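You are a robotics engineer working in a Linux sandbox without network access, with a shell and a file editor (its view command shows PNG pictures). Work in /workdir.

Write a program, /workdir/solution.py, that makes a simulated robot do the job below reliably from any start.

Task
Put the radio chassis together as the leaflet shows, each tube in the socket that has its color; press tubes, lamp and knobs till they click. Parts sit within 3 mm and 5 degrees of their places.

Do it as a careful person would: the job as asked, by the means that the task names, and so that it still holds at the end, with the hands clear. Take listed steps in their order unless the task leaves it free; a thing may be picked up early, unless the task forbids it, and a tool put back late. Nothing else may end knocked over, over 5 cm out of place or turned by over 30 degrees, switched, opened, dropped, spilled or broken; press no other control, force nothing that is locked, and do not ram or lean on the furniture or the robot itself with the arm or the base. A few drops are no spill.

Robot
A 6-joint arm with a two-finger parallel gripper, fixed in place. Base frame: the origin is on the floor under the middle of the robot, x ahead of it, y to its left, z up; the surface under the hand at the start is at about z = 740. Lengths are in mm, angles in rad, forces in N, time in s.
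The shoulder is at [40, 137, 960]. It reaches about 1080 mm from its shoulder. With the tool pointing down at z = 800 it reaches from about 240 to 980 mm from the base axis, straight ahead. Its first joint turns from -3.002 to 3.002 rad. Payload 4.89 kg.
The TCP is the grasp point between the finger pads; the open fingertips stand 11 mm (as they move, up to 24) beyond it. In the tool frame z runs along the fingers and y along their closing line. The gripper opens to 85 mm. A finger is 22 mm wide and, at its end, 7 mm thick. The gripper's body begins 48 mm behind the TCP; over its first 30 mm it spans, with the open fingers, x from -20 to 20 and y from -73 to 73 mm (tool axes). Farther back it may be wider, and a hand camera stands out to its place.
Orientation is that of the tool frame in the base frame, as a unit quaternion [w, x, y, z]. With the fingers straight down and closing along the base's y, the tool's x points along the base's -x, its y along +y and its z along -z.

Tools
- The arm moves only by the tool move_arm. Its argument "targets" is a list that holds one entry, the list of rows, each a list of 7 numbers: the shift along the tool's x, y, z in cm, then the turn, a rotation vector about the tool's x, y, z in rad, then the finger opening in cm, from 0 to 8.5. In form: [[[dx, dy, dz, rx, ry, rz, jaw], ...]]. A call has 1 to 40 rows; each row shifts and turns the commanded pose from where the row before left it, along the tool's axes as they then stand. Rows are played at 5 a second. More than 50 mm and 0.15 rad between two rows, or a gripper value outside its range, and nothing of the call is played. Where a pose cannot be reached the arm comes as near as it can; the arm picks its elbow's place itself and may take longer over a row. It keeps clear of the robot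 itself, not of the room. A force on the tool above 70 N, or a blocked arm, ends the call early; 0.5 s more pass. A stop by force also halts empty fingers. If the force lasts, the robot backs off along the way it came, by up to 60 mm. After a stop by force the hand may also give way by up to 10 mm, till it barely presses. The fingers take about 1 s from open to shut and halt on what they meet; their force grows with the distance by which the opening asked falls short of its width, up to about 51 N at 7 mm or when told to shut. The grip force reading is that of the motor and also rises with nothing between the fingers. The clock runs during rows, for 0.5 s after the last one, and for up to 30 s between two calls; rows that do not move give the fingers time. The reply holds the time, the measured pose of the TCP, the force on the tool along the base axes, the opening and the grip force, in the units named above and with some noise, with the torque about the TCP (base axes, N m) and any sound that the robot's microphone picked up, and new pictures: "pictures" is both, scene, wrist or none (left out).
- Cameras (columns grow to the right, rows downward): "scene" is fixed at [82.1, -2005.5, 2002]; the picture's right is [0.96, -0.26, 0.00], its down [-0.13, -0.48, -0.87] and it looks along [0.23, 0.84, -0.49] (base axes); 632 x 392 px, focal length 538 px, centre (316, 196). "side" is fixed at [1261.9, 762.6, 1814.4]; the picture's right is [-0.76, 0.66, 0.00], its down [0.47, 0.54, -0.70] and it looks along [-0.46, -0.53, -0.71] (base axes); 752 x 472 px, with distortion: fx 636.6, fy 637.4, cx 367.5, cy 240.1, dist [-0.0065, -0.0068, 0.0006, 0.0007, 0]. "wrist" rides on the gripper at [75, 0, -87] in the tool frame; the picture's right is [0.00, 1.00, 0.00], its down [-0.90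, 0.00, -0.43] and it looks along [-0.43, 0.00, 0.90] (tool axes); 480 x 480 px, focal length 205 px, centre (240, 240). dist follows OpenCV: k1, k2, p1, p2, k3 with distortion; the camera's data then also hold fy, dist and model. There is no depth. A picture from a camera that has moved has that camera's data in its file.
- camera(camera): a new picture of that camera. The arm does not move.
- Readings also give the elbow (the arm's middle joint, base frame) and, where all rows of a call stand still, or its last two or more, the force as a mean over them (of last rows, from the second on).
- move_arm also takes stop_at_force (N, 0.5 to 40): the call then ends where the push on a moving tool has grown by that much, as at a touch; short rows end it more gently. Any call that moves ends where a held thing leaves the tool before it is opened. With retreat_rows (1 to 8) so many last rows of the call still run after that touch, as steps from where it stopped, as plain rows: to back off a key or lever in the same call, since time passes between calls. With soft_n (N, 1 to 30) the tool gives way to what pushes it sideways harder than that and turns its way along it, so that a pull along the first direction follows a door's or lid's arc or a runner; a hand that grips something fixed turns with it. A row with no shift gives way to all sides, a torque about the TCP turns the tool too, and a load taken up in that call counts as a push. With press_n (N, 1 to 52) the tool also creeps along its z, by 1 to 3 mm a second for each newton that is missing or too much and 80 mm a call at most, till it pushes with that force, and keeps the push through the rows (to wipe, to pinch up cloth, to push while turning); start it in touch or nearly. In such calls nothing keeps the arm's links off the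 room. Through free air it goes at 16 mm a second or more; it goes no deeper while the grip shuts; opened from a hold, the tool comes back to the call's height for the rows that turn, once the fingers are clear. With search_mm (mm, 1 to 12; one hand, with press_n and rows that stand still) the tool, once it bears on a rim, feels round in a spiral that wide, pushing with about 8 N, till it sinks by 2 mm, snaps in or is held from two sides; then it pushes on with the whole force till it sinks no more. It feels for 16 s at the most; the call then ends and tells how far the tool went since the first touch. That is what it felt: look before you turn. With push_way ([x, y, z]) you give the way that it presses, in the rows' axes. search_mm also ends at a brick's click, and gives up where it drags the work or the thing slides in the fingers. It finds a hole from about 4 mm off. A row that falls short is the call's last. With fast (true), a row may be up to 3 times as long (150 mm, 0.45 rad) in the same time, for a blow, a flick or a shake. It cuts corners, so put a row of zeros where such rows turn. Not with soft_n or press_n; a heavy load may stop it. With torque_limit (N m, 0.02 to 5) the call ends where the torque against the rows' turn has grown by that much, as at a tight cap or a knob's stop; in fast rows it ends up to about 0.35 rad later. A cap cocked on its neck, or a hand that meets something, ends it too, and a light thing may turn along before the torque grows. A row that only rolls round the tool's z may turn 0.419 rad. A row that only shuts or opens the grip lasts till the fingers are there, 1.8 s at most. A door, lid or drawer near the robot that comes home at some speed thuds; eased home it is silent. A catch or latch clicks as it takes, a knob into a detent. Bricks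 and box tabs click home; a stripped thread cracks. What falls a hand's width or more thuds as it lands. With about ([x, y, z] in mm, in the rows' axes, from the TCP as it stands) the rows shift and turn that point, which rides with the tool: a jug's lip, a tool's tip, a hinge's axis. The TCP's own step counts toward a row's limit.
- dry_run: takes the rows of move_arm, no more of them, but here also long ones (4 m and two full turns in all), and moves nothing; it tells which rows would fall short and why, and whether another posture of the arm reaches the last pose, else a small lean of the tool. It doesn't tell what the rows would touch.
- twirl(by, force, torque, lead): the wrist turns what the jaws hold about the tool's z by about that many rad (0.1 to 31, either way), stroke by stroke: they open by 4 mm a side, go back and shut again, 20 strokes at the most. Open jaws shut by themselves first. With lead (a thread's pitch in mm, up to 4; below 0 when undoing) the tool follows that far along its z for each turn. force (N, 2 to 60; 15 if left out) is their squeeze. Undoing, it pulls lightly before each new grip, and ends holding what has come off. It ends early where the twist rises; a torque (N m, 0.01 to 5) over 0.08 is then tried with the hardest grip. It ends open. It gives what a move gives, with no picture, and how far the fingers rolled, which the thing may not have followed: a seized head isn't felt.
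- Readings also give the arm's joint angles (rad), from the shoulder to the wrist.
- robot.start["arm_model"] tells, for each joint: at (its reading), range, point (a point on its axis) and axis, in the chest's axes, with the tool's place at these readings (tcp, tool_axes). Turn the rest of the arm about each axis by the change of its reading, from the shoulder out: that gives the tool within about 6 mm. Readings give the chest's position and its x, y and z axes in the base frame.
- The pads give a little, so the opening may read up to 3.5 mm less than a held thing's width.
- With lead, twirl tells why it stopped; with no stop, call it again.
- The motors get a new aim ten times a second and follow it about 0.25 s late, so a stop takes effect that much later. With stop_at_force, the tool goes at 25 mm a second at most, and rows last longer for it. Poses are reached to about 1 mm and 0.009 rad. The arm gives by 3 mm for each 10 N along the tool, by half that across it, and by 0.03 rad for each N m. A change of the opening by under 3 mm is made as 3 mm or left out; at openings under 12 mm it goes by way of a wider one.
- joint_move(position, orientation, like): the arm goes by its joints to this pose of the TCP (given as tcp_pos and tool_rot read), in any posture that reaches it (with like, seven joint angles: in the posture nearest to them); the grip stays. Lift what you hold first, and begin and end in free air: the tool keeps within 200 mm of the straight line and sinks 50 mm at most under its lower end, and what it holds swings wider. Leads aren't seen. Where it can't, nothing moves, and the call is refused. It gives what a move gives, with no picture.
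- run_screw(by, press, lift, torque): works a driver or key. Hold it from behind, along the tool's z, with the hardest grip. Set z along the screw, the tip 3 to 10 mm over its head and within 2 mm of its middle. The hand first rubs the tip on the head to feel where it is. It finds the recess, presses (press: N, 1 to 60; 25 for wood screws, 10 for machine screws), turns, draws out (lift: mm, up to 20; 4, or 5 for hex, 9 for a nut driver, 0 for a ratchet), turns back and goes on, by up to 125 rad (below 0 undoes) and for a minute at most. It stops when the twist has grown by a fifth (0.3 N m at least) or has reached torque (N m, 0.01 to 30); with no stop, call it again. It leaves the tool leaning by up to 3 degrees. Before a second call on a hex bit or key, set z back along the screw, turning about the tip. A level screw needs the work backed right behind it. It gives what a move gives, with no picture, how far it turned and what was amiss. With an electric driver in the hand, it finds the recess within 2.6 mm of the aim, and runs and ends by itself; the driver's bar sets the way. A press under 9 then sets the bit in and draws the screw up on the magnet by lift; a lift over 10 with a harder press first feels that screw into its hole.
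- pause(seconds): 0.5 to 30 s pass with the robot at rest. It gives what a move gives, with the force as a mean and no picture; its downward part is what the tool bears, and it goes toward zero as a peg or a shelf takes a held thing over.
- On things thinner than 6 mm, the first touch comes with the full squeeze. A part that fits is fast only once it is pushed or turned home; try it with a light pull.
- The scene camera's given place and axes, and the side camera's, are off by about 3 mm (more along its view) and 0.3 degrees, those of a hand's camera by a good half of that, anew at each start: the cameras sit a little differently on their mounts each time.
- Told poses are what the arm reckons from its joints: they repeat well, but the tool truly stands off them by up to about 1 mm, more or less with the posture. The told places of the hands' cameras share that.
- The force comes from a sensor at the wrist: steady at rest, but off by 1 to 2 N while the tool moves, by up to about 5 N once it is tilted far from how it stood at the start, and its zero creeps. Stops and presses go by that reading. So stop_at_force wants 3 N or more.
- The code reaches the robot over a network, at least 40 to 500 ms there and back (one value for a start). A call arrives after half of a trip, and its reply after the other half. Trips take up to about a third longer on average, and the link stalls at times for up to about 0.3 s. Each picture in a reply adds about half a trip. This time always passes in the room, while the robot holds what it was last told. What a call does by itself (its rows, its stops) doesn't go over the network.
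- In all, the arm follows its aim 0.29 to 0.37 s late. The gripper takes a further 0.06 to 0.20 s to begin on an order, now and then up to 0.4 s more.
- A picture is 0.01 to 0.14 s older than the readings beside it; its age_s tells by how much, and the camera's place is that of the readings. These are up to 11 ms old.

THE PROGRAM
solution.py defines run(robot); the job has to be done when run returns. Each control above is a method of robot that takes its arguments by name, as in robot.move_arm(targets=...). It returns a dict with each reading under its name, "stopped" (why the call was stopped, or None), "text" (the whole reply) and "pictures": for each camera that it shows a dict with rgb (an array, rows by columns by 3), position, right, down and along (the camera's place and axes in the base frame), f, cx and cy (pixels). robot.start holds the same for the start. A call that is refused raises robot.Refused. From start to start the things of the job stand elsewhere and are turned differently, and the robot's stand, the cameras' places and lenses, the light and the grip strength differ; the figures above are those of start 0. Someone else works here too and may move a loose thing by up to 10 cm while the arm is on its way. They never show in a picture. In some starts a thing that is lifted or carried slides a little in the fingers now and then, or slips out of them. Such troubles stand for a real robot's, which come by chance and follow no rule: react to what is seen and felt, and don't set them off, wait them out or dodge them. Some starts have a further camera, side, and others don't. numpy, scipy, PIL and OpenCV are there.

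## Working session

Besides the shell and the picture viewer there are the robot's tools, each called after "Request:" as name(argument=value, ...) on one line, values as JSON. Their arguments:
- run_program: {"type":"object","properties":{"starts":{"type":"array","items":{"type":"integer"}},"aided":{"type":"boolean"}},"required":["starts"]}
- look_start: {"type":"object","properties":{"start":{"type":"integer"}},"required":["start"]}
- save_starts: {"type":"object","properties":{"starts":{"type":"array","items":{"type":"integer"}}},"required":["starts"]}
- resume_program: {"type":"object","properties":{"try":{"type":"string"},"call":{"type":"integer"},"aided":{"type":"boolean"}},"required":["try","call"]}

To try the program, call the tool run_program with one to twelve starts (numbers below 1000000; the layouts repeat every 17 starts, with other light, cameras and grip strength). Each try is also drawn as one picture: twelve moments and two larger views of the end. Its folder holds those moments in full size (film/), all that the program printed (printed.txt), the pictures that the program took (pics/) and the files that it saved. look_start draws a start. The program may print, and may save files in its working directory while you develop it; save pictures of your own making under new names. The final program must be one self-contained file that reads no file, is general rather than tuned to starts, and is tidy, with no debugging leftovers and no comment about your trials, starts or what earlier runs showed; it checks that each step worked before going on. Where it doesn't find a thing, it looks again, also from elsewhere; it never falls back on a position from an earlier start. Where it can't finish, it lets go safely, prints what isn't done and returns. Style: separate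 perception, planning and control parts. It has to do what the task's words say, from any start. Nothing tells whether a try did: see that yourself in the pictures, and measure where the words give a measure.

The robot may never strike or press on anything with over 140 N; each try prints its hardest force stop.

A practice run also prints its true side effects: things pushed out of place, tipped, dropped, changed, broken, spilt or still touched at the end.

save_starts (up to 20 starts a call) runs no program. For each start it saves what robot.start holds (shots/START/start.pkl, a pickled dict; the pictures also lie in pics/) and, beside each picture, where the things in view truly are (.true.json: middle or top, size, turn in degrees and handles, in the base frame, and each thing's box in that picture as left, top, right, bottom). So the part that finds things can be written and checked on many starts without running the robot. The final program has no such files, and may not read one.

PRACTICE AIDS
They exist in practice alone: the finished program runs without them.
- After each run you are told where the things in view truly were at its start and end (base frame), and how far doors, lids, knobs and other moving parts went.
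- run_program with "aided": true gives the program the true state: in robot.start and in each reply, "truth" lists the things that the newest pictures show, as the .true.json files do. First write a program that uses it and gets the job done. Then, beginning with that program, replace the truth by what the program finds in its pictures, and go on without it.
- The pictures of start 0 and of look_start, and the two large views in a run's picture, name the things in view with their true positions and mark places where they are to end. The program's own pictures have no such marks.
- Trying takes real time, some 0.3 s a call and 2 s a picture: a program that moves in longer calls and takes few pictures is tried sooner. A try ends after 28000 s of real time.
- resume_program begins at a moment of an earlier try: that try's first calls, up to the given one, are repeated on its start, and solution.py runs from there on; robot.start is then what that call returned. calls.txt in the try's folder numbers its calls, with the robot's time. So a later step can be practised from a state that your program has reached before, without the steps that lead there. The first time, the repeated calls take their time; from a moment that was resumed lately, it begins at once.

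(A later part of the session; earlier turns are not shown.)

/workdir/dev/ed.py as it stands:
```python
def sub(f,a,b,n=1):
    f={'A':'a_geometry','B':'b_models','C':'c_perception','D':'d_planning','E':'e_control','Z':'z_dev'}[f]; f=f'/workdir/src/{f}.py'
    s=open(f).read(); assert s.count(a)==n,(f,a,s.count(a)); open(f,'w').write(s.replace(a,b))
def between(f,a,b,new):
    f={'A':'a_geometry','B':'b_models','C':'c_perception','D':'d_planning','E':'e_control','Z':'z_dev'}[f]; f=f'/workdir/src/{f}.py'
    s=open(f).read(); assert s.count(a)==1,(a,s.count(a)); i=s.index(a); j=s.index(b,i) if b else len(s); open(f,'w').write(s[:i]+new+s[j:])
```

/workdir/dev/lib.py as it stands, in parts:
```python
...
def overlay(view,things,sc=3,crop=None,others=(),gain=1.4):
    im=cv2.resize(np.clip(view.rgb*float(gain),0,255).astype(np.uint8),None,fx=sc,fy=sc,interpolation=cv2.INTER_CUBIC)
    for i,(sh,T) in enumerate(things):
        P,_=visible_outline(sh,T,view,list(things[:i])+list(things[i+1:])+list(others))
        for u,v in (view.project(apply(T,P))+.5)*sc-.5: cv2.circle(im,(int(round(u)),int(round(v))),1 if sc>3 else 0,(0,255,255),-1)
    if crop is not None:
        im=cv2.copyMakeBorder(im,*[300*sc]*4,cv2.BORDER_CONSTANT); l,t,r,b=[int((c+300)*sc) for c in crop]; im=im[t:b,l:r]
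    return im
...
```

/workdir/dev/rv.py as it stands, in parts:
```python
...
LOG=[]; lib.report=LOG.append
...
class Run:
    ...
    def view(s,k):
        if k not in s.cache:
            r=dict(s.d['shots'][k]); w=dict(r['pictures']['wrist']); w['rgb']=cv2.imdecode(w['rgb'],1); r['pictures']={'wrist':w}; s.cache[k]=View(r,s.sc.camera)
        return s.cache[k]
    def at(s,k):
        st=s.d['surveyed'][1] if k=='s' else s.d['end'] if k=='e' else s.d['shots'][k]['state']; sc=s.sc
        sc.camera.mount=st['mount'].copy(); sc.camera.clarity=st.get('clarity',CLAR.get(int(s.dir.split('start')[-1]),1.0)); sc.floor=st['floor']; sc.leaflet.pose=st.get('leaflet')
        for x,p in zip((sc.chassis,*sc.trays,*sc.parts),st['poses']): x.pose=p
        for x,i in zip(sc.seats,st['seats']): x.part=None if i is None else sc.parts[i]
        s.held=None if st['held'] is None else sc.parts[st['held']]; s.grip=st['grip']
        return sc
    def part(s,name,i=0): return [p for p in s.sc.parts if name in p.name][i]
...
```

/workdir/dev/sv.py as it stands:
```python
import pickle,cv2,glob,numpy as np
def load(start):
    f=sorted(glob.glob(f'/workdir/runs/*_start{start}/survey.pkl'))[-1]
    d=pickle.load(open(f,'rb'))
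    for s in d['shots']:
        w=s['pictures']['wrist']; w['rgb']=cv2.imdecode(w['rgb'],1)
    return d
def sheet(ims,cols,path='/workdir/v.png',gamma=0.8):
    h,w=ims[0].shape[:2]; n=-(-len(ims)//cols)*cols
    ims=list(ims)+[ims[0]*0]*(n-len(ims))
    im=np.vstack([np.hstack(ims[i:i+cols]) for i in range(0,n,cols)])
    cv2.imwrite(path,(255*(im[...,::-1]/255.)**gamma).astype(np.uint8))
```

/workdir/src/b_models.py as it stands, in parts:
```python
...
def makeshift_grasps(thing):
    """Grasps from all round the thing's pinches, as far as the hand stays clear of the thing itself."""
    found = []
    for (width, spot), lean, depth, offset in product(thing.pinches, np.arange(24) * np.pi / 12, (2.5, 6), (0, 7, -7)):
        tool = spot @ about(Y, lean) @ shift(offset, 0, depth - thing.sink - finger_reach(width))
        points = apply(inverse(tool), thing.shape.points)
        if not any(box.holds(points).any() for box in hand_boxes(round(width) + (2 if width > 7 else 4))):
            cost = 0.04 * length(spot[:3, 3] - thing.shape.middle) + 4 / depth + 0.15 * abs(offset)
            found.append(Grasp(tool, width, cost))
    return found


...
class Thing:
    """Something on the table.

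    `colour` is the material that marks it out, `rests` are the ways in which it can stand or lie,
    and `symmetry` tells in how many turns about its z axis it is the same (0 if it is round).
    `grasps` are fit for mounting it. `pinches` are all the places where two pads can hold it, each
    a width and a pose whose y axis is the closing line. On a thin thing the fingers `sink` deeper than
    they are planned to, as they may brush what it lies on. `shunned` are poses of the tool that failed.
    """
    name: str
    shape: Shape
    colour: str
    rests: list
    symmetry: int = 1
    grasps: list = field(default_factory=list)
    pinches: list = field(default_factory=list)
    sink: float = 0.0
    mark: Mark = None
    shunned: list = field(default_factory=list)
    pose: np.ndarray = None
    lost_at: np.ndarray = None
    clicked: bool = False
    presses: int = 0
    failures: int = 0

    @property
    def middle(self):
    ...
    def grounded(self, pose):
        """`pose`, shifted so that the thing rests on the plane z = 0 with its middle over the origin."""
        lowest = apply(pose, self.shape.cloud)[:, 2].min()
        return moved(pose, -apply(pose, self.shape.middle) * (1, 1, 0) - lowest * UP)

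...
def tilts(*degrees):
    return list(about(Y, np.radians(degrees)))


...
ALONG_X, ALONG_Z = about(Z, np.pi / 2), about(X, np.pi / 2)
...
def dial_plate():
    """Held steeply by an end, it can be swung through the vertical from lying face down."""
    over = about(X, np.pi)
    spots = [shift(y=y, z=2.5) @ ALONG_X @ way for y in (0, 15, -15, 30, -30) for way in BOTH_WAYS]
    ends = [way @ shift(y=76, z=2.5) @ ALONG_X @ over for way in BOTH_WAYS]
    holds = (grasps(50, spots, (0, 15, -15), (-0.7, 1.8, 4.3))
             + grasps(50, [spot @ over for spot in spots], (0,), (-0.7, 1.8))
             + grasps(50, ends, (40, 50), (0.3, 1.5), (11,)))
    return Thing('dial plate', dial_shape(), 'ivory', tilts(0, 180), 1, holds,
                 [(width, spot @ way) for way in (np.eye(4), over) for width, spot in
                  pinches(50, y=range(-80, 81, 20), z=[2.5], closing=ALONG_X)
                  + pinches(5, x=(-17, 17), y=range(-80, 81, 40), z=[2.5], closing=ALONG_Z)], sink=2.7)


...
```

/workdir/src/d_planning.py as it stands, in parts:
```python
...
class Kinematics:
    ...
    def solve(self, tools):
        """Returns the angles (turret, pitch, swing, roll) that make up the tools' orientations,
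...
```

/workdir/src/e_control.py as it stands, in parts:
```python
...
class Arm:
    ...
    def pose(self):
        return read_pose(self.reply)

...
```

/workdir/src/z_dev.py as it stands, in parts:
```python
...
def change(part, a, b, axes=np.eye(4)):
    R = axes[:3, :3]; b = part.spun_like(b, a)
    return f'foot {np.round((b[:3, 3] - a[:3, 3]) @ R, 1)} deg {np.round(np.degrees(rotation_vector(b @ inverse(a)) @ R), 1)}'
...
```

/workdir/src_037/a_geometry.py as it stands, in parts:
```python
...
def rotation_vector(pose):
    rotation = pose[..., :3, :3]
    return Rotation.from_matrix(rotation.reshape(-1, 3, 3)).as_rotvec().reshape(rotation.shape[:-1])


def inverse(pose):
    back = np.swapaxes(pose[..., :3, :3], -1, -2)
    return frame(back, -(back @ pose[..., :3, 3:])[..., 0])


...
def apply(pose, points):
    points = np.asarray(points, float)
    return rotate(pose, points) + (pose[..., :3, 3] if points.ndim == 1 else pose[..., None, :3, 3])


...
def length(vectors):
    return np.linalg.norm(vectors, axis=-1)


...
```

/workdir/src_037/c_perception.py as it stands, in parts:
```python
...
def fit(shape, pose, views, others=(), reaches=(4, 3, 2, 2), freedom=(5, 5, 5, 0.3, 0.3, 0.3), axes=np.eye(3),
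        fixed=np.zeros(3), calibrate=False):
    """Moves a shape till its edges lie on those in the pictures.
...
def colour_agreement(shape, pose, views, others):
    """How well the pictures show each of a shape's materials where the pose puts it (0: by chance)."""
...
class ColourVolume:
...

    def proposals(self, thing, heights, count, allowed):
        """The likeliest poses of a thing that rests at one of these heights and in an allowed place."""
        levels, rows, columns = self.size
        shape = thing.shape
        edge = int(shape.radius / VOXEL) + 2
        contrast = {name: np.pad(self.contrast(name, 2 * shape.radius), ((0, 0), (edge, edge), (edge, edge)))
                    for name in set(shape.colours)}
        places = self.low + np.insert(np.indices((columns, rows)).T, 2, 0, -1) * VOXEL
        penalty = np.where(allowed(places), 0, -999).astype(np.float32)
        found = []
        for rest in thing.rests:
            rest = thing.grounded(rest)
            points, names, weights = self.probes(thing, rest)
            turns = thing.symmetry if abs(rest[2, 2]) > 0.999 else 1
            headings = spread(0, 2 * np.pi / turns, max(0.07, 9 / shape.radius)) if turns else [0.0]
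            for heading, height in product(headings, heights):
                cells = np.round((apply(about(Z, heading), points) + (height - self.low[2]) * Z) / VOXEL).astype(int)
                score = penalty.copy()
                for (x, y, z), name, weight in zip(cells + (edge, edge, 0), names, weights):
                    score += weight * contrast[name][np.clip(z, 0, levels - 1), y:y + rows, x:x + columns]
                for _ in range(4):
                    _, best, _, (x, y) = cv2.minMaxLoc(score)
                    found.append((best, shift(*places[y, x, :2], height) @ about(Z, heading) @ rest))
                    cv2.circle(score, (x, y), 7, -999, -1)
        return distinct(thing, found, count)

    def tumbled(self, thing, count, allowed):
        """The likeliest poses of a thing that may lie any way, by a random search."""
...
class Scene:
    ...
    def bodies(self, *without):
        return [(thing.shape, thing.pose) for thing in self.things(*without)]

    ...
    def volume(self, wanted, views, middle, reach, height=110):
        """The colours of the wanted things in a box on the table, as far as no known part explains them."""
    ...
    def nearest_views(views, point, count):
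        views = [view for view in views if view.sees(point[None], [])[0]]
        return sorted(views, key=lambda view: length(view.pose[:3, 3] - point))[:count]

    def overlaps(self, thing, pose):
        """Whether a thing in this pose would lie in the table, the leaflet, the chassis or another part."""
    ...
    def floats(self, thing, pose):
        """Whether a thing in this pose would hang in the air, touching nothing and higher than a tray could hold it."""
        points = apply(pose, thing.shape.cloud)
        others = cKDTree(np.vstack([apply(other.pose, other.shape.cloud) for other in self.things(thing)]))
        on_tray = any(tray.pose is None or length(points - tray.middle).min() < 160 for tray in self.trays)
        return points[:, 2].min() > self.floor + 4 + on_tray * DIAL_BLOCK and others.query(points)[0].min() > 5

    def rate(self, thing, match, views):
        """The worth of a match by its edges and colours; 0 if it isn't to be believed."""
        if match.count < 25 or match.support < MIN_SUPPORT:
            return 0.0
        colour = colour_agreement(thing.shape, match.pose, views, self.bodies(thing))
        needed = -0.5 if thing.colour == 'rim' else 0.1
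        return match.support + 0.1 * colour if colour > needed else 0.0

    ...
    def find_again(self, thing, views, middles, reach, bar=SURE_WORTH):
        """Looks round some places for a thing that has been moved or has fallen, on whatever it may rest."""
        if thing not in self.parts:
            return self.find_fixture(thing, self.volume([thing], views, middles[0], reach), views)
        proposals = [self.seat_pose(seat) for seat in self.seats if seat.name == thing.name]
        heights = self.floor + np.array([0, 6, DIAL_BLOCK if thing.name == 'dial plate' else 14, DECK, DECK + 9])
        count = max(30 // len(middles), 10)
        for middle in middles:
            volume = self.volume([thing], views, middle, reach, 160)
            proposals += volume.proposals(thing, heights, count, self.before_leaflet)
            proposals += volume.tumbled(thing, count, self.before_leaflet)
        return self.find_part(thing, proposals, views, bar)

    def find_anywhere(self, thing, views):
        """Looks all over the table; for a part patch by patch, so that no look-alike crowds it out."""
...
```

```bash
cd /workdir; cat src/a_geometry.py; ls -t dev | head -8
```

```text
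"""Puts the radio chassis together as its leaflet shows.

The file has five sections: geometry, the models of the kit and the hand, perception, planning and
control. Poses are 4 x 4 matrices in the base frame; lengths are in mm and angles in rad.
"""
from contextlib import suppress
from dataclasses import dataclass, field, replace
from functools import lru_cache
from itertools import cycle, product

import cv2
import numpy as np
from scipy import ndimage
from scipy.spatial import cKDTree
from scipy.spatial.transform import Rotation

# ======================================================================================
# Geometry
# ======================================================================================

UP = np.array([0.0, 0.0, 1.0])
X, Y, Z = np.eye(3)


def frame(rotation=np.eye(3), origin=(0.0, 0.0, 0.0)):
    """Poses from rotations and origins; leading axes are broadcast."""
    rotation, origin = np.asarray(rotation, float), np.asarray(origin, float)
    pose = np.zeros(np.broadcast_shapes(rotation.shape[:-2], origin.shape[:-1]) + (4, 4))
    pose[..., :3, :3], pose[..., :3, 3], pose[..., 3, 3] = rotation, origin, 1.0
    return pose


def shift(x=0.0, y=0.0, z=0.0):
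    return frame(origin=np.stack(np.broadcast_arrays(x, y, z), -1))


def turn(vector):
    """Poses that turn by these rotation vectors."""
    vector = np.asarray(vector, float)
    return frame(Rotation.from_rotvec(vector.reshape(-1, 3)).as_matrix().reshape(vector.shape + (3,)))


def about(axis, angle):
    return turn(np.multiply.outer(angle, axis))


def rotation_vector(pose):
    rotation = pose[..., :3, :3]
    return Rotation.from_matrix(rotation.reshape(-1, 3, 3)).as_rotvec().reshape(rotation.shape[:-1])


def inverse(pose):
    back = np.swapaxes(pose[..., :3, :3], -1, -2)
    return frame(back, -(back @ pose[..., :3, 3:])[..., 0])


def rotate(pose, vectors):
    return vectors @ np.swapaxes(pose[..., :3, :3], -1, -2)


def apply(pose, points):
    points = np.asarray(points, float)
    return rotate(pose, points) + (pose[..., :3, 3] if points.ndim == 1 else pose[..., None, :3, 3])


def moved(pose, offset):
    """The pose shifted along the base axes."""
    return frame(origin=offset) @ pose


def turned(pose, vector, pivot):
    """The pose turned by a rotation vector about a point, both in the base frame."""
    return frame(origin=pivot) @ turn(vector) @ frame(origin=-np.asarray(pivot)) @ pose


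def length(vectors):
    return np.linalg.norm(vectors, axis=-1)


def unit(vectors):
    return vectors / np.maximum(length(vectors), 1e-9)[..., None]


def dot(a, b):
    return (a * b).sum(-1)


def angle_between(a, b):
    return np.arctan2(length(np.cross(a, b)), dot(a, b))


def alike(pose, others, distance, angle):
    """Which of the other poses lie within this distance and angle of a pose."""
    between = inverse(pose) @ others
    return (length(between[..., :3, 3]) < distance) & (length(rotation_vector(between)) < angle)


def spread(low, high, step):
    """The middles of equal pieces of an interval, about a step long."""
    count = max(1, round((high - low) / step))
    return low + (np.arange(count) + 0.5) * (high - low) / count


def circle(radius, step):
    angles = spread(0, 2 * np.pi, min(step / max(radius, 1e-6), np.pi / 5))
    return np.stack([np.cos(angles), np.sin(angles), 0 * angles], 1)


def slab(start, step, low, high):
    """The range of t within 0..1 for which start + t * step lies between low and high on all axes."""
    step = np.where(np.abs(step) < 1e-9, 1e-9, step)
    first, second = (low - start) / step, (high - start) / step
    return (np.maximum(np.minimum(first, second).max(-1), 0.0),
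            np.minimum(np.maximum(first, second).min(-1), 1.0))


class Box:
    """A box along the axes of its frame; `cavity` is a box that is cut out of it."""

    def __init__(self, low, high, colour, cavity=None, at=np.eye(4)):
        self.low, self.high = np.minimum(low, high).astype(float), np.maximum(low, high).astype(float)
        self.colour, self.cavity, self.at, self.back = colour, cavity, at, inverse(at)

    def holds(self, points, margin=0.0):
        return np.all((points > self.low - margin) & (points < self.high + margin), -1)

    def blocks(self, start, step, skin):
        enter, leave = slab(start, step, self.low + skin, self.high - skin)
        hit = enter < leave
        if self.cavity:
            hit &= ~(self.cavity.holds(start + enter[:, None] * step, skin)
                     & self.cavity.holds(start + leave[:, None] * step, skin))
        return hit

    def hollowed(self, sample, step, sign):
        """Samples of this box less its cavity, together with those of the cavity's walls."""
        points, vectors = sample(self, step)
        if not self.cavity:
            return points, vectors
        walls = Box(np.maximum(self.low, self.cavity.low), np.minimum(self.high, self.cavity.high), None)
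        inner, inner_vectors = sample(walls, step)
        keep, inner_keep = ~self.cavity.holds(points, -0.01), ~self.cavity.holds(inner, -0.01)
        return (np.vstack([points[keep], inner[inner_keep]]),
                np.vstack([vectors[keep], sign * inner_vectors[inner_keep]]))

    def lattice(self, step, fixed):
        """Points spread over the box, with the coordinates in `fixed` set to the values given."""
        ranges = [[fixed[k]] if k in fixed else spread(self.low[k], self.high[k], step) for k in range(3)]
        return np.stack(np.meshgrid(*ranges), -1).reshape(-1, 3)

    def plain_faces(self, step):
        faces = [(self.lattice(step, {k: side[k]}), sign * np.eye(3)[k])
                 for k in range(3) for sign, side in ((-1, self.low), (1, self.high))]
        return np.vstack([p for p, _ in faces]), np.vstack([0 * p + n for p, n in faces])

    def plain_edges(self, step):
        steps = np.clip((self.high - self.low) / 3, 1.5, step)
        lines = [(self.lattice(steps[k], {(k + 1) % 3: a[(k + 1) % 3], (k + 2) % 3: b[(k + 2) % 3]}), np.eye(3)[k])
                 for k in range(3) for a, b in product((self.low, self.high), repeat=2)]
        return np.vstack([p for p, _ in lines]), np.vstack([0 * p + t for p, t in lines])

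    def faces(self, step):
        return self.hollowed(Box.plain_faces, step, -1)

    def edges(self, step):
        return self.hollowed(Box.plain_edges, step, 1)

    def sections(self, step):
        return np.zeros((0, 8))

    def creases(self, step):
        return np.zeros((0, 4, 3))


class Cone:
    """A cone stump round the z axis of its frame.

    `rims` tells which of its ends show as edges; `next_slope` is that of a cone that carries on
    smoothly from its upper end.
    """

    def __init__(self, heights, radii, colour, bore=0.0, at=np.eye(4), rims=(True, True), next_slope=None):
        self.heights, self.radii = np.array(heights, float), np.array(radii, float) * np.ones(2)
        self.colour, self.bore, self.at, self.back, self.rims = colour, bore, at, inverse(at), rims
        self.next_slope = next_slope
        self.slope = (self.radii[1] - self.radii[0]) / (self.heights[1] - self.heights[0])

    def radius(self, z):
        return self.radii[0] + self.slope * (z - self.heights[0])

    def blocks(self, start, step, skin):
        enter, leave = slab(start[:, 2:], step[:, 2:], self.heights[0] + skin / 4, self.heights[1] - skin / 4)
        radius, growth = self.radius(start[:, 2]) - skin, self.slope * step[:, 2]
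        start, step = start[:, :2], step[:, :2]
        curvature = np.maximum(dot(step, step) - growth ** 2, 1e-9)
        nearest = np.clip((radius * growth - dot(start, step)) / curvature, enter, leave)
        t = np.stack([enter, nearest, leave])
        distance = length(start + t[..., None] * step)
        hit = (enter < leave) & np.any(distance < radius + t * growth, 0)
        return hit & (distance.max(0) > self.bore + skin) if self.bore else hit

    def faces(self, step):
        rings = [(z, self.radius(z), 1, -self.slope) for z in spread(*self.heights, step / np.hypot(1, self.slope))]
        rings += [(z, self.bore, -1, 0) for z in spread(*self.heights, step) if self.bore]
        rings += [(z, r, 0, sign) for z, outer, sign in zip(self.heights, self.radii, (-1, 1))
                  for r in spread(self.bore, outer, step)]
        return (np.vstack([r * circle(r, step) + z * Z for z, r, _, _ in rings]),
                unit(np.vstack([out * circle(r, step) + up * Z for _, r, out, up in rings])))

    def edges(self, step):
        rings = [(z, r) for z, outer, shown in zip(self.heights, self.radii, self.rims) if shown
                 for r in (outer, self.bore) if r]
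        none = [np.zeros((0, 3))]
        return (np.vstack(none + [r * circle(r, step) + z * Z for z, r in rings]),
                np.vstack(none + [np.cross(Z, circle(r, step)) for _, r in rings]))

    def sections(self, step):
        """Cuts across the axis as rows of middle, axis, radius and slope; they give the outline."""
        heights = spread(*self.heights, step) if np.ptp(self.heights) > 2.2 else []
        rows = [[*apply(self.at, z * Z), *self.at[:3, 2], self.radius(z), self.slope] for z in heights]
        return np.reshape(rows, (-1, 8))

    def creases(self, step):
        """Points, tangents and both normals along a smooth upper end, which shows only as an outline."""
        if self.rims[1] or self.next_slope is None:
            return np.zeros((0, 4, 3))
        out = circle(self.radii[1], step)
        vectors = [rotate(self.at, v) for v in (np.cross(Z, out), out - self.slope * Z, out - self.next_slope * Z)]
        return np.stack([apply(self.at, self.radii[1] * out + self.heights[1] * Z), *vectors], 1)


def lathe(*profile):
    """Cones from a start (z, r) and further points (z, r, colour, whether an edge shows there)."""
    pairs = list(zip(profile, profile[1:]))
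    slopes = [(b[1] - a[1]) / (b[0] - a[0]) for a, b in pairs[1:]] + [-1e6]
    return [Cone((a[0], b[0]), (a[1], b[1]), b[2], rims=(a is profile[0], b[3]), next_slope=slope)
            for (a, b), slope in zip(pairs, slopes)]


class Shape:
    """Solids that form one body, with points sampled on its faces and on its edges.

    `rounding` is the radius of the edges, for a body that is a plain box.
    """

    def __init__(self, solids, step=4.0, rounding=0.0):
        self.solids, self.rounding = solids, rounding
        points, normals, colours = self.sample(lambda solid: solid.faces(step))
        free = ~self.blocks(points + 0.1 * normals, 0.01 * normals, 0.0)
        self.points, self.normals, self.colours = points[free], normals[free], colours[free]
        points, tangents, _ = self.sample(lambda solid: solid.edges(step))
        free = ~self.blocks(points, 0.01 * tangents, 0.3)
        self.edge_points, self.edge_tangents = points[free], tangents[free]
        self.sections = np.vstack([solid.sections(step) for solid in solids])
        self.creases = np.vstack([solid.creases(step) for solid in solids])
        self.cloud = np.vstack([self.points, self.edge_points])
        self.middle = (self.cloud.min(0) + self.cloud.max(0)) / 2
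        self.radius = length(self.cloud - self.middle).max()

    def sample(self, method):
        samples = [(solid, *method(solid)) for solid in self.solids]
        return (np.vstack([apply(s.at, p) for s, p, _ in samples]),
                np.vstack([rotate(s.at, v) for s, _, v in samples]),
                np.concatenate([np.full(len(p), s.colour) for s, p, _ in samples]))

    def blocks(self, start, step, skin=0.2):
        """Which of the segments from start to start + step pass deeper than `skin` through the body."""
        hit = np.zeros(len(start), bool)
        for solid in self.solids:
            hit |= solid.blocks(apply(solid.back, start), rotate(solid.back, step), skin)
        return hit

    def rounded_edges(self, eye):
        """The edge points, with those on the outline moved to where the rounding is grazed."""
        diagonal = unit(np.sign(self.edge_points - self.middle) * (1 - np.abs(self.edge_tangents)))
        grazed = unit(np.cross(self.edge_tangents, eye - self.edge_points))
        lean = dot(grazed, diagonal)[:, None]
        return self.edge_points + self.rounding * (np.abs(lean) > 0.7) * (np.sign(lean) * grazed - diagonal)

    def outline(self, eye):
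        """Points and tangents of the edges and of the outline seen from `eye` (own frame)."""
        middle, axis, radius, slope = np.split(self.sections, [3, 6, 7], 1)
        along = dot(eye - middle, axis)[:, None]
        across = eye - middle - along * axis
        cosine = (radius + slope * along) / np.maximum(length(across), 1e-6)[:, None]
        seen = np.abs(cosine[:, 0]) < 1
        sine = np.sqrt(np.maximum(1 - cosine ** 2, 0))
        sides = [cosine * unit(across) + sign * sine * np.cross(axis, unit(across)) for sign in (-1, 1)]
        creases = self.creases[dot(self.creases[:, 2:], eye - self.creases[:, :1]).prod(1) < 0]
        points = [self.rounded_edges(eye), creases[:, 0]] + [(middle + radius * side)[seen] for side in sides]
        tangents = [self.edge_tangents, creases[:, 1]] + [unit(axis + slope * side)[seen] for side in sides]
        return np.vstack(points), np.vstack(tangents)


t93.py
p3.py
t92.py
res.py
p2.py
o0.txt
o1.txt
t91.py
```

```bash
cd /workdir/dev; cat p3.py; cat t93.py; cat lib.py | head -40
```

```text
from ed import *
sub('Z','AGAIN = 0\n','''AGAIN, SEED, PRACTISED = 0, 0, 'dial plate'
def practise(job):
    s, arm, pl = job.scene, job.arm, job.planner; rng = np.random.default_rng(SEED); job.survey = lambda: None
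    seat = next(x for x in s.seats if x.name == PRACTISED)
    for n in range(AGAIN):
        part = seat.part
        if part is None: return
        views = job.inspect(part); ob = pl.obstacles(part)
        t = pl.transfer(part, part.grasps, pl.picker(part, part.pose, ob), moved(HOME[0], 25 * UP), None, ob)
        seat.part, seat.failures, part.shunned = None, 0, []
        job.take(part, t, views); job.go(t.place.tool)
        route = job.route_to(moved(t.pick.tool, (seat.depth + HOVER) * UP))
        k = min(max(2, int(len(route) * rng.uniform(0.2, 0.95))), 30)
        poses = np.array([arm.aim, *route[:k + 2]]); steps = inverse(poses[:-1]) @ poses[1:]
        rows = np.c_[steps[:, :3, 3] / 10, rotation_vector(steps), np.where(np.arange(len(steps)) >= k - 2, min(8.5, arm.width / 10 + 0.8), 0)]
        arm.reply = arm.robot.move_arm(targets=[rows.tolist()]); trace(arm, poses[-1], {}); arm.aim = arm.pose
        report(f'DROP {n} {part.name} at {k}/{len(route)} chassis frame {apply(inverse(s.chassis.pose), arm.pose[:3, 3]).round()}')
        arm.slide(pl.raised(arm.aim, s.floor + 170), 5); arm.set_fingers(0)
        with suppress(Trouble): job.recover()
        where = None if part.pose is None else apply(inverse(s.chassis.pose), part.middle).round()
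        print(f'drop {n} view {len(SHOTS)}: {describe(part)} chassis frame {where}'); c = CALLS[0]
        job.work(); print('   ', 'seated' if seat.part else 'STUCK', CALLS[0] - c, 'calls')
HOME = []
''')
sub('Z',"    job.survey = survey\n","    job.survey = survey; HOME.append(next(p for p in s.parts if p.name == PRACTISED).pose)\n")
from rv import *
R=Run('043_start5108')
ims=[cv2.resize(R.view(k).rgb[:400],(360,300),interpolation=cv2.INTER_AREA) for k in (277,278,279,280,281,308,309,310,113,114,115,116)]
cv2.imwrite('/workdir/v.png',np.vstack([np.hstack(ims[i:i+4]) for i in (0,4,8)])[...,::-1])
import glob,sys,pickle,time
sys.path.insert(0,'/workdir/dev')
for f in sorted(glob.glob('/workdir/src/[a-z]_*.py')): exec(compile(open(f).read(),f,'exec'))
from sv import load,sheet
np.set_printoptions(suppress=True,linewidth=170,precision=2)
STARTS=[102,103,104,122]+list(range(106,119))
def views_of(s):
    d=load(s); st=dict(d['start']); 
    w=dict(d['shots'][0]['pictures']['wrist']); T=frame(np.transpose(st['arm_model']['tool_axes']),st['tcp_pos'])@frame([[0,-0.9025,-0.4307],[1,0,0],[0,-0.4307,0.9025]],[75,0,-87.4])
    w.update(right=T[:3,0],down=T[:3,1],along=T[:3,2],position=T[:3,3]); st['pictures']={'wrist':w}
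    cam=Camera(st); return d,cam,[View(r,cam) for r in d['shots']]
def overlay(view,things,sc=3,crop=None,others=(),gain=1.4):
    im=cv2.resize(np.clip(view.rgb*float(gain),0,255).astype(np.uint8),None,fx=sc,fy=sc,interpolation=cv2.INTER_CUBIC)
    for i,(sh,T) in enumerate(things):
        P,_=visible_outline(sh,T,view,list(things[:i])+list(things[i+1:])+list(others))
        for u,v in (view.project(apply(T,P))+.5)*sc-.5: cv2.circle(im,(int(round(u)),int(round(v))),1 if sc>3 else 0,(0,255,255),-1)
    if crop is not None:
        im=cv2.copyMakeBorder(im,*[300*sc]*4,cv2.BORDER_CONSTANT); l,t,r,b=[int((c+300)*sc) for c in crop]; im=im[t:b,l:r]
    return im
def closeups(views,things,c,n=4,half=55,px=260,others=()):
    vs=sorted([v for v in views if v.sees(c[None],[])[0] and v.frames(v.project(c),25)],key=lambda v:length(v.pose[:3,3]-c))[:n]; out=[]
    for v in vs:
        u=v.project(c); h=int(min(200,half*205/apply(inverse(v.pose),c)[2])); u=u.astype(int)
        out.append(cv2.resize(overlay(v,things,4,(u[0]-h,u[1]-h,u[0]+h,u[1]+h),others),(px,px),interpolation=cv2.INTER_AREA))
    return out+[np.zeros((px,px,3),np.uint8)]*(n-len(out))
```

```bash
cd /workdir/dev; cat > p4.py <<'EOF'
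from ed import *
sub('B','(0, 15, -15), (-0.7, 1.8, 4.3))','(0, 15, -15), (-0.7, 0.9, 2.5))')
sub('B','(0,), (-0.7, 1.8))','(0,), (-0.7, 0.9))')
sub('B','closing=ALONG_Z)], sink=2.7)','closing=ALONG_Z)],\n                 sink=4.5, leanings=tilts(20, -20, 45, -45, 65, -65, 115, -115, 135, -135, 160, -160))')
sub('B','depth - thing.sink - finger_reach','depth - thing.sink / 2 - finger_reach')
sub('B','''    `colour` is the material that marks it out, `rests` are the ways in which it can stand or lie,
    and `symmetry` tells in how many turns about its z axis it is the same (0 if it is round).
''','''    `colour` is the material that marks it out. `rests` are the ways in which it can stand or lie,
    and `leanings` those in which it may lean on something.
    `symmetry` tells in how many turns about its z axis it is the same (0 if it is round).
''')
sub('B','    sink: float = 0.0\n','    sink: float = 0.0\n    leanings: list = field(default_factory=list)\n')
sub('C','def proposals(self, thing, heights, count, allowed):','def proposals(self, thing, heights, count, allowed, rests=None):')
sub('C','        for rest in thing.rests:\n            rest = thing.grounded(rest)','        for rest in rests or thing.rests:\n            rest = thing.grounded(rest)')
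sub('C','''            proposals += volume.tumbled(thing, count, self.before_leaflet)
''','''            proposals += volume.tumbled(thing, count, self.before_leaflet)
            if thing.leanings:
                proposals += volume.proposals(thing, heights[[0, 3]], count, self.before_leaflet, thing.leanings)
''')
EOF
python p4.py; grep -n -E "view (9[5-9]|10[0-9]|27[4-9]|28[0-2]|30[5-9]|31[0-4])$|found dial|DROP|TROUBLE" ../runs/043_start5108/log.txt | cut -c1-170 | head -120
```

```text
38:  found dial plate 0.89 [711.3 -90.  742.2] tilt 178.8 az 20 yaw 1.9
66:TROUBLE dial plate: the arm stopped on its way
79:  found dial plate 0.93 [670.4  20.4 743.2] tilt 179.2 az -160 yaw -157.1
121:  found dial plate 0.92 [673.1  11.7 743.4] tilt 0.2 az 172 yaw 148.8
175:DROP 0 dial plate at 9/17 chassis frame [ -93. -106.  130.]
190:  found dial plate 0.70 none
244:  found dial plate 0.89 [ 693.  -238.   772.4] tilt 14.9 az -124 yaw -6.5
298:DROP 1 dial plate at 15/17 chassis frame [-171. -275.  130.]
308:    view 95
310:    view 96
312:    view 97
313:  found dial plate 0.87 [ 660.1 -304.4  760.2] tilt 0.4 az -27 yaw -0.3
317:    view 98
319:    view 99
324:    view 100
330:TROUBLE dial plate: the arm stopped on its way
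334:    view 101
336:    view 102
338:    view 103
340:    view 104
342:    view 105
343:  found dial plate 0.70 none
345:    view 106
347:    view 107
349:    view 108
351:    view 109
396:  found dial plate 0.76 [ 703.4 -135.2  763.7] tilt 43.7 az 174 yaw -1.7
439:  found dial plate 0.93 [649.8 -24.6 743.1] tilt 0.3 az 166 yaw -41.5
457:TROUBLE dial plate: the fingers did not meet it rightly
473:TROUBLE dial plate: the fingers did not meet it rightly
490:  found dial plate 0.94 [677.2 -47.8 743.1] tilt 0.3 az 180 yaw -42.1
543:DROP 2 dial plate at 5/17 chassis frame [-158. -245.  130.]
558:  found dial plate 0.83 [ 659.7 -302.4  760.5] tilt 0.5 az -142 yaw -0.0
612:DROP 3 dial plate at 15/17 chassis frame [-57. -29. 126.]
627:  found dial plate 0.70 none
681:  found dial plate 0.85 [780.8 -60.7 834.5] tilt 0.7 az -168 yaw -1.8
735:DROP 4 dial plate at 7/17 chassis frame [-127. -178.  130.]
750:  found dial plate 0.80 [ 665.  -293.4  760. ] tilt 0.4 az 157 yaw 0.2
804:DROP 5 dial plate at 8/17 chassis frame [-110. -155.  130.]
821:  found dial plate 0.84 [ 670.8 -279.2  760.6] tilt 0.9 az 11 yaw -0.1
839:TROUBLE dial plate: the lift was stopped
852:  found dial plate 0.90 [ 671.2 -278.2  760.7] tilt 1.6 az -6 yaw -0.1
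908:    view 274
912:    view 275
919:DROP 6 dial plate at 13/17 chassis frame [-59. -42. 129.]
925:    view 276
927:    view 277
929:    view 278
931:    view 279
933:    view 280
934:  found dial plate 0.70 none
936:    view 281
938:    view 282
985:    view 305
987:    view 306
988:  found dial plate 0.58 [730.8 -97.3 763.7] tilt 113.6 az 14 yaw 19.2
992:    view 307
994:    view 308
997:    view 309
999:    view 310
1001:    view 311
1003:    view 312
1005:    view 313
1006:  found dial plate 0.70 none
1008:    view 314
1060:  found dial plate 0.55 none
1061:TROUBLE dial plate: the dial plate is not to be seen
1073:  found dial plate 0.70 none
1126:  found dial plate 0.55 none
1127:TROUBLE dial plate: the dial plate is not to be seen
1139:  found dial plate 0.70 none
1192:  found dial plate 0.71 [ 729.1 -108.9  766. ] tilt 124.6 az 14 yaw 17.4
1194:TROUBLE dial plate: the dial plate is not to be seen
1211:  found dial plate 0.70 none
1265:  found dial plate 0.71 [ 730.  -109.   764.6] tilt 54.8 az -166 yaw 17.3
1276:TROUBLE dial plate: the fingers did not meet it
1293:  found dial plate 0.93 [ 723.5 -111.3  745.7] tilt 1.9 az 96 yaw 5.5
1375:DROP 7 dial plate at 8/17 chassis frame [-110. -155.  130.]
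1390:  found dial plate 0.89 [ 679.2 -262.5  760.7] tilt 0.3 az 65 yaw 0.8
1440:DROP 8 dial plate at 10/17 chassis frame [-80. -73. 129.]
1455:  found dial plate 0.90 [ 688.7 -200.3  753.5] tilt 7.0 az 96 yaw -27.0
1510:DROP 9 dial plate at 3/17 chassis frame [-176. -300.  130.]
1527:  found dial plate 0.88 [ 660.3 -304.5  760.7] tilt 0.3 az -42 yaw -0.3
```

```bash
cd /workdir/dev; grep -n -B14 "found dial plate 0.70 none" ../runs/043_start5108/log.txt | grep -E "view|found" | tr '\n' ' ' | sed 's/found dial plate 0.70 none/\n/g' | cut -c1-200; cat > t94.py <<'EOF'
from rv import *
import sys
R=Run('043_start5108')
L=open(R.dir+'/log.txt').read().split('\n')
cases=[]
for i,l in enumerate(L):
    if 'found dial plate' in l:
        ks=[]
        j=i-1
        while j>0 and (L[j].startswith('    ') or 'watch' in L[j] or 'DISPL' in L[j]):
            if L[j].startswith('    view'): ks.append(int(L[j].split()[1]))
            j-=1
        ks=ks[::-1]
        if len(ks)<=7: cases.append((ks[-5:],l))
for ks,l in cases:
    sc=R.at(ks[-1]); p=R.part('dial'); views=[R.view(k) for k in ks]
    # the place looked at
    A=np.zeros((3,3)); b=np.zeros(3)
    for v in views:
        d=v.pose[:3,2]; M=np.eye(3)-np.outer(d,d); A+=M; b+=M@v.pose[:3,3]
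    c=np.linalg.solve(A,b); p.pose=None; LOG.clear(); t=time.time()
    sc.find_again(p,views,[c],135+p.shape.radius)
    print(ks[0],l.strip()[17:],'->',LOG[0].strip()[17:],f'{time.time()-t:.0f}s',flush=True)
EOF
python t94.py
```

```text
181-    view 50 183-    view 51 185-    view 52 187-    view 53 189-    view 54 190:  
 334-    view 101 336-    view 102 338-    view 103 340-    view 104 342-    view 105 343:  
 618-    view 186 620-    view 187 622-    view 188 624-    view 189 626-    view 190 627:  
 925-    view 276 927-    view 277 929-    view 278 931-    view 279 933-    view 280 934:  
 992-    view 307 994-    view 308 997-    view 309 999-    view 310 1001-    view 311 1003-    view 312 1005-    view 313 1006:  
 1059-    view 339 1060-  found dial plate 0.55 none 1064-    view 340 1066-    view 341 1068-    view 342 1070-    view 343 1072-    view 344 1073:  
 1125-    view 370 1126-  found dial plate 0.55 none 1130-    view 371 1132-    view 372 1134-    view 373 1136-    view 374 1138-    view 375 1139:  
 1197-    view 402 1199-    view 403 1202-    view 404 1204-    view 405 1206-    view 406 1208-    view 407 1210-    view 408 1211:  
 
11 0.89 [711.3 -90.  742.2] tilt 178.8 az 20 yaw 1.9 -> 0.89 [711.3 -90.  742.2] tilt 178.8 az 20 yaw -178.1 9s
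21 0.93 [670.4  20.4 743.2] tilt 179.2 az -160 yaw -157.1 -> 0.93 [670.4  20.4 743.3] tilt 179.1 az -160 yaw -157.1 10s
33 0.92 [673.1  11.7 743.4] tilt 0.2 az 172 yaw 148.8 -> 0.92 [673.1  11.7 743.4] tilt 0.3 az 171 yaw 148.8 10s
50 0.70 none -> 0.70 none 9s
93 0.87 [ 660.1 -304.4  760.2] tilt 0.4 az -27 yaw -0.3 -> 0.87 [ 660.1 -304.3  760.2] tilt 0.4 az -24 yaw -0.3 8s
101 0.70 none -> 0.70 none 9s
139 0.93 [649.8 -24.6 743.1] tilt 0.3 az 166 yaw -41.5 -> 0.93 [649.8 -24.7 743. ] tilt 0.3 az 160 yaw -41.5 9s
152 0.94 [677.2 -47.8 743.1] tilt 0.3 az 180 yaw -42.1 -> 0.94 [677.2 -47.8 743.1] tilt 0.3 az -179 yaw -42.1 10s
169 0.83 [ 659.7 -302.4  760.5] tilt 0.5 az -142 yaw -0.0 -> 0.84 [ 659.7 -302.4  760.6] tilt 1.1 az -11 yaw -0.0 8s
186 0.70 none -> 0.70 none 9s
229 0.80 [ 665.  -293.4  760. ] tilt 0.4 az 157 yaw 0.2 -> 0.80 [ 665.  -293.5  759.9] tilt 0.4 az 161 yaw 0.2 8s
246 0.84 [ 670.8 -279.2  760.6] tilt 0.9 az 11 yaw -0.1 -> 0.84 [ 670.8 -279.2  760.5] tilt 0.9 az 14 yaw -0.1 8s
254 0.90 [ 671.2 -278.2  760.7] tilt 1.6 az -6 yaw -0.1 -> 0.90 [ 671.2 -278.3  760.7] tilt 2.0 az -5 yaw -0.1 8s
276 0.70 none -> 0.70 none 9s
309 0.70 none -> 0.70 none 9s
340 0.70 none -> 0.70 none 9s
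371 0.70 none -> 0.70 none 9s
404 0.70 none -> 0.70 none 9s
439 0.93 [ 723.5 -111.3  745.7] tilt 1.9 az 96 yaw 5.5 -> 0.92 [ 723.5 -111.3  745.6] tilt 1.9 az 98 yaw 5.5 10s
462 0.89 [ 679.2 -262.5  760.7] tilt 0.3 az 65 yaw 0.8 -> 0.89 [ 679.2 -262.5  760.7] tilt 0.3 az 62 yaw 0.8 9s
478 0.90 [ 688.7 -200.3  753.5] tilt 7.0 az 96 yaw -27.0 -> 0.90 [ 688.7 -200.3  753.4] tilt 7.0 az 96 yaw -27.0 9s
495 0.88 [ 660.3 -304.5  760.7] tilt 0.3 az -42 yaw -0.3 -> 0.88 [ 660.3 -304.5  760.7] tilt 0.3 az -38 yaw -0.3 9s
```

```bash
cd /workdir/dev; cat > t95.py <<'EOF'
from rv import *
R=Run('043_start5108')
def later(k):
    p=R.part('dial'); i=R.sc.parts.index(p)
    for j in range(k,R.n):
        T=R.d['shots'][j]['state']['poses'][3+i]
        if T is not None: return T
rows=[]
for k,kk in ((50,56),(101,107),(186,192),(276,410),(309,410)):
    T=later(kk); ks=range(k,k+5); sc=R.at(k+4); p=R.part('dial'); views=[R.view(j) for j in ks]; p.pose=None
    m=fit(p.shape,T,views,sc.bodies(),(10,7,5,3,2,2),(6,6,6,.25,.25,.25))
    near=sc.nearest_views(views,apply(T,p.shape.middle),5)
    print(k,len(near),f'support {m.support:.2f} n {m.count:.0f} rate {sc.rate(p,m,views):.2f} colour {colour_agreement(p.shape,m.pose,views,sc.bodies(p)):.2f}',change(p,T,m.pose),sc.floats(p,m.pose),sc.overlaps(p,m.pose))
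    A=np.zeros((3,3)); b=np.zeros(3)
    for v in views:
        d=v.pose[:3,2]; M=np.eye(3)-np.outer(d,d); A+=M; b+=M@v.pose[:3,3]
    c=np.linalg.solve(A,b); print('   looked at',c,'plate',apply(T,p.shape.middle))
    got=[]; plain=sc.find_part; sc.find_part=lambda part,props,views,bar: got.extend(props)
    sc.find_again(p,views,[c],135+p.shape.radius); del sc.find_part
    e=[(round(length(apply(q,p.shape.middle)-apply(T,p.shape.middle))),round(np.degrees(length(rotation_vector(inverse(T)@q)))),i) for i,q in enumerate(got)]
    print('  ',len(got),sorted(e,key=lambda x:x[0]+x[1])[:5])
    rows.append(np.hstack([cv2.resize(overlay(v,[(p.shape,m.pose)],2,None,sc.bodies(),1.1),(380,380),interpolation=cv2.INTER_AREA) for v in views]))
cv2.imwrite('/workdir/v.png',np.vstack(rows[:4])[...,::-1])
EOF
python t95.py
```

```text
50 5 support 0.68 n 1315 rate 0.80 colour 1.15 foot [-0.3 -0.7 -0.8] deg [-0.4 -0.4 -0.1] False False
   looked at [ 749.33 -120.47  836.57] plate [ 693.19 -237.99  772.16]
   91 [(219, 16, 0), (197, 107, 84), (208, 108, 65), (204, 115, 52), (203, 124, 79)]
101 5 support 0.66 n 1441 rate 0.69 colour 0.31 foot [-0.1 -0.3 -0.5] deg [ 0.2 -0.3 -0.2] False False
   looked at [765.15 -90.33 836.47] plate [ 703.44 -135.19  763.66]
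   91 [(134, 44, 0), (126, 73, 67), (125, 87, 56), (140, 74, 81), (129, 92, 70)]
186 5 support 0.57 n 1457 rate 0.71 colour 1.38 foot [ 0.6  0.  -0.6] deg [ 0.1 -1.8 -0. ] False False
   looked at [787.05 -45.93 836.77] plate [780.86 -60.82 834.58]
   91 [(24, 0, 0), (67, 1, 18), (39, 65, 83), (34, 72, 60), (31, 115, 89)]
276 5 support 0.67 n 1415 rate 0.72 colour 0.48 foot [-0.5 -0.2 -1. ] deg [-0.4  0.3 -0. ] False False
   looked at [785.45 -44.64 837.21] plate [ 729.91 -109.02  764.73]
   91 [(100, 58, 0), (113, 61, 67), (114, 68, 80), (122, 93, 45), (157, 61, 62)]
309 5 support 0.67 n 1466 rate 0.73 colour 0.59 foot [-0.1 -0.2 -0. ] deg [-0.3  0.3  0.1] False False
   looked at [729.95 -97.02 836.4 ] plate [ 729.91 -109.02  764.73]
   91 [(75, 71, 84), (100, 58, 0), (97, 61, 82), (104, 64, 69), (115, 73, 51)]
```

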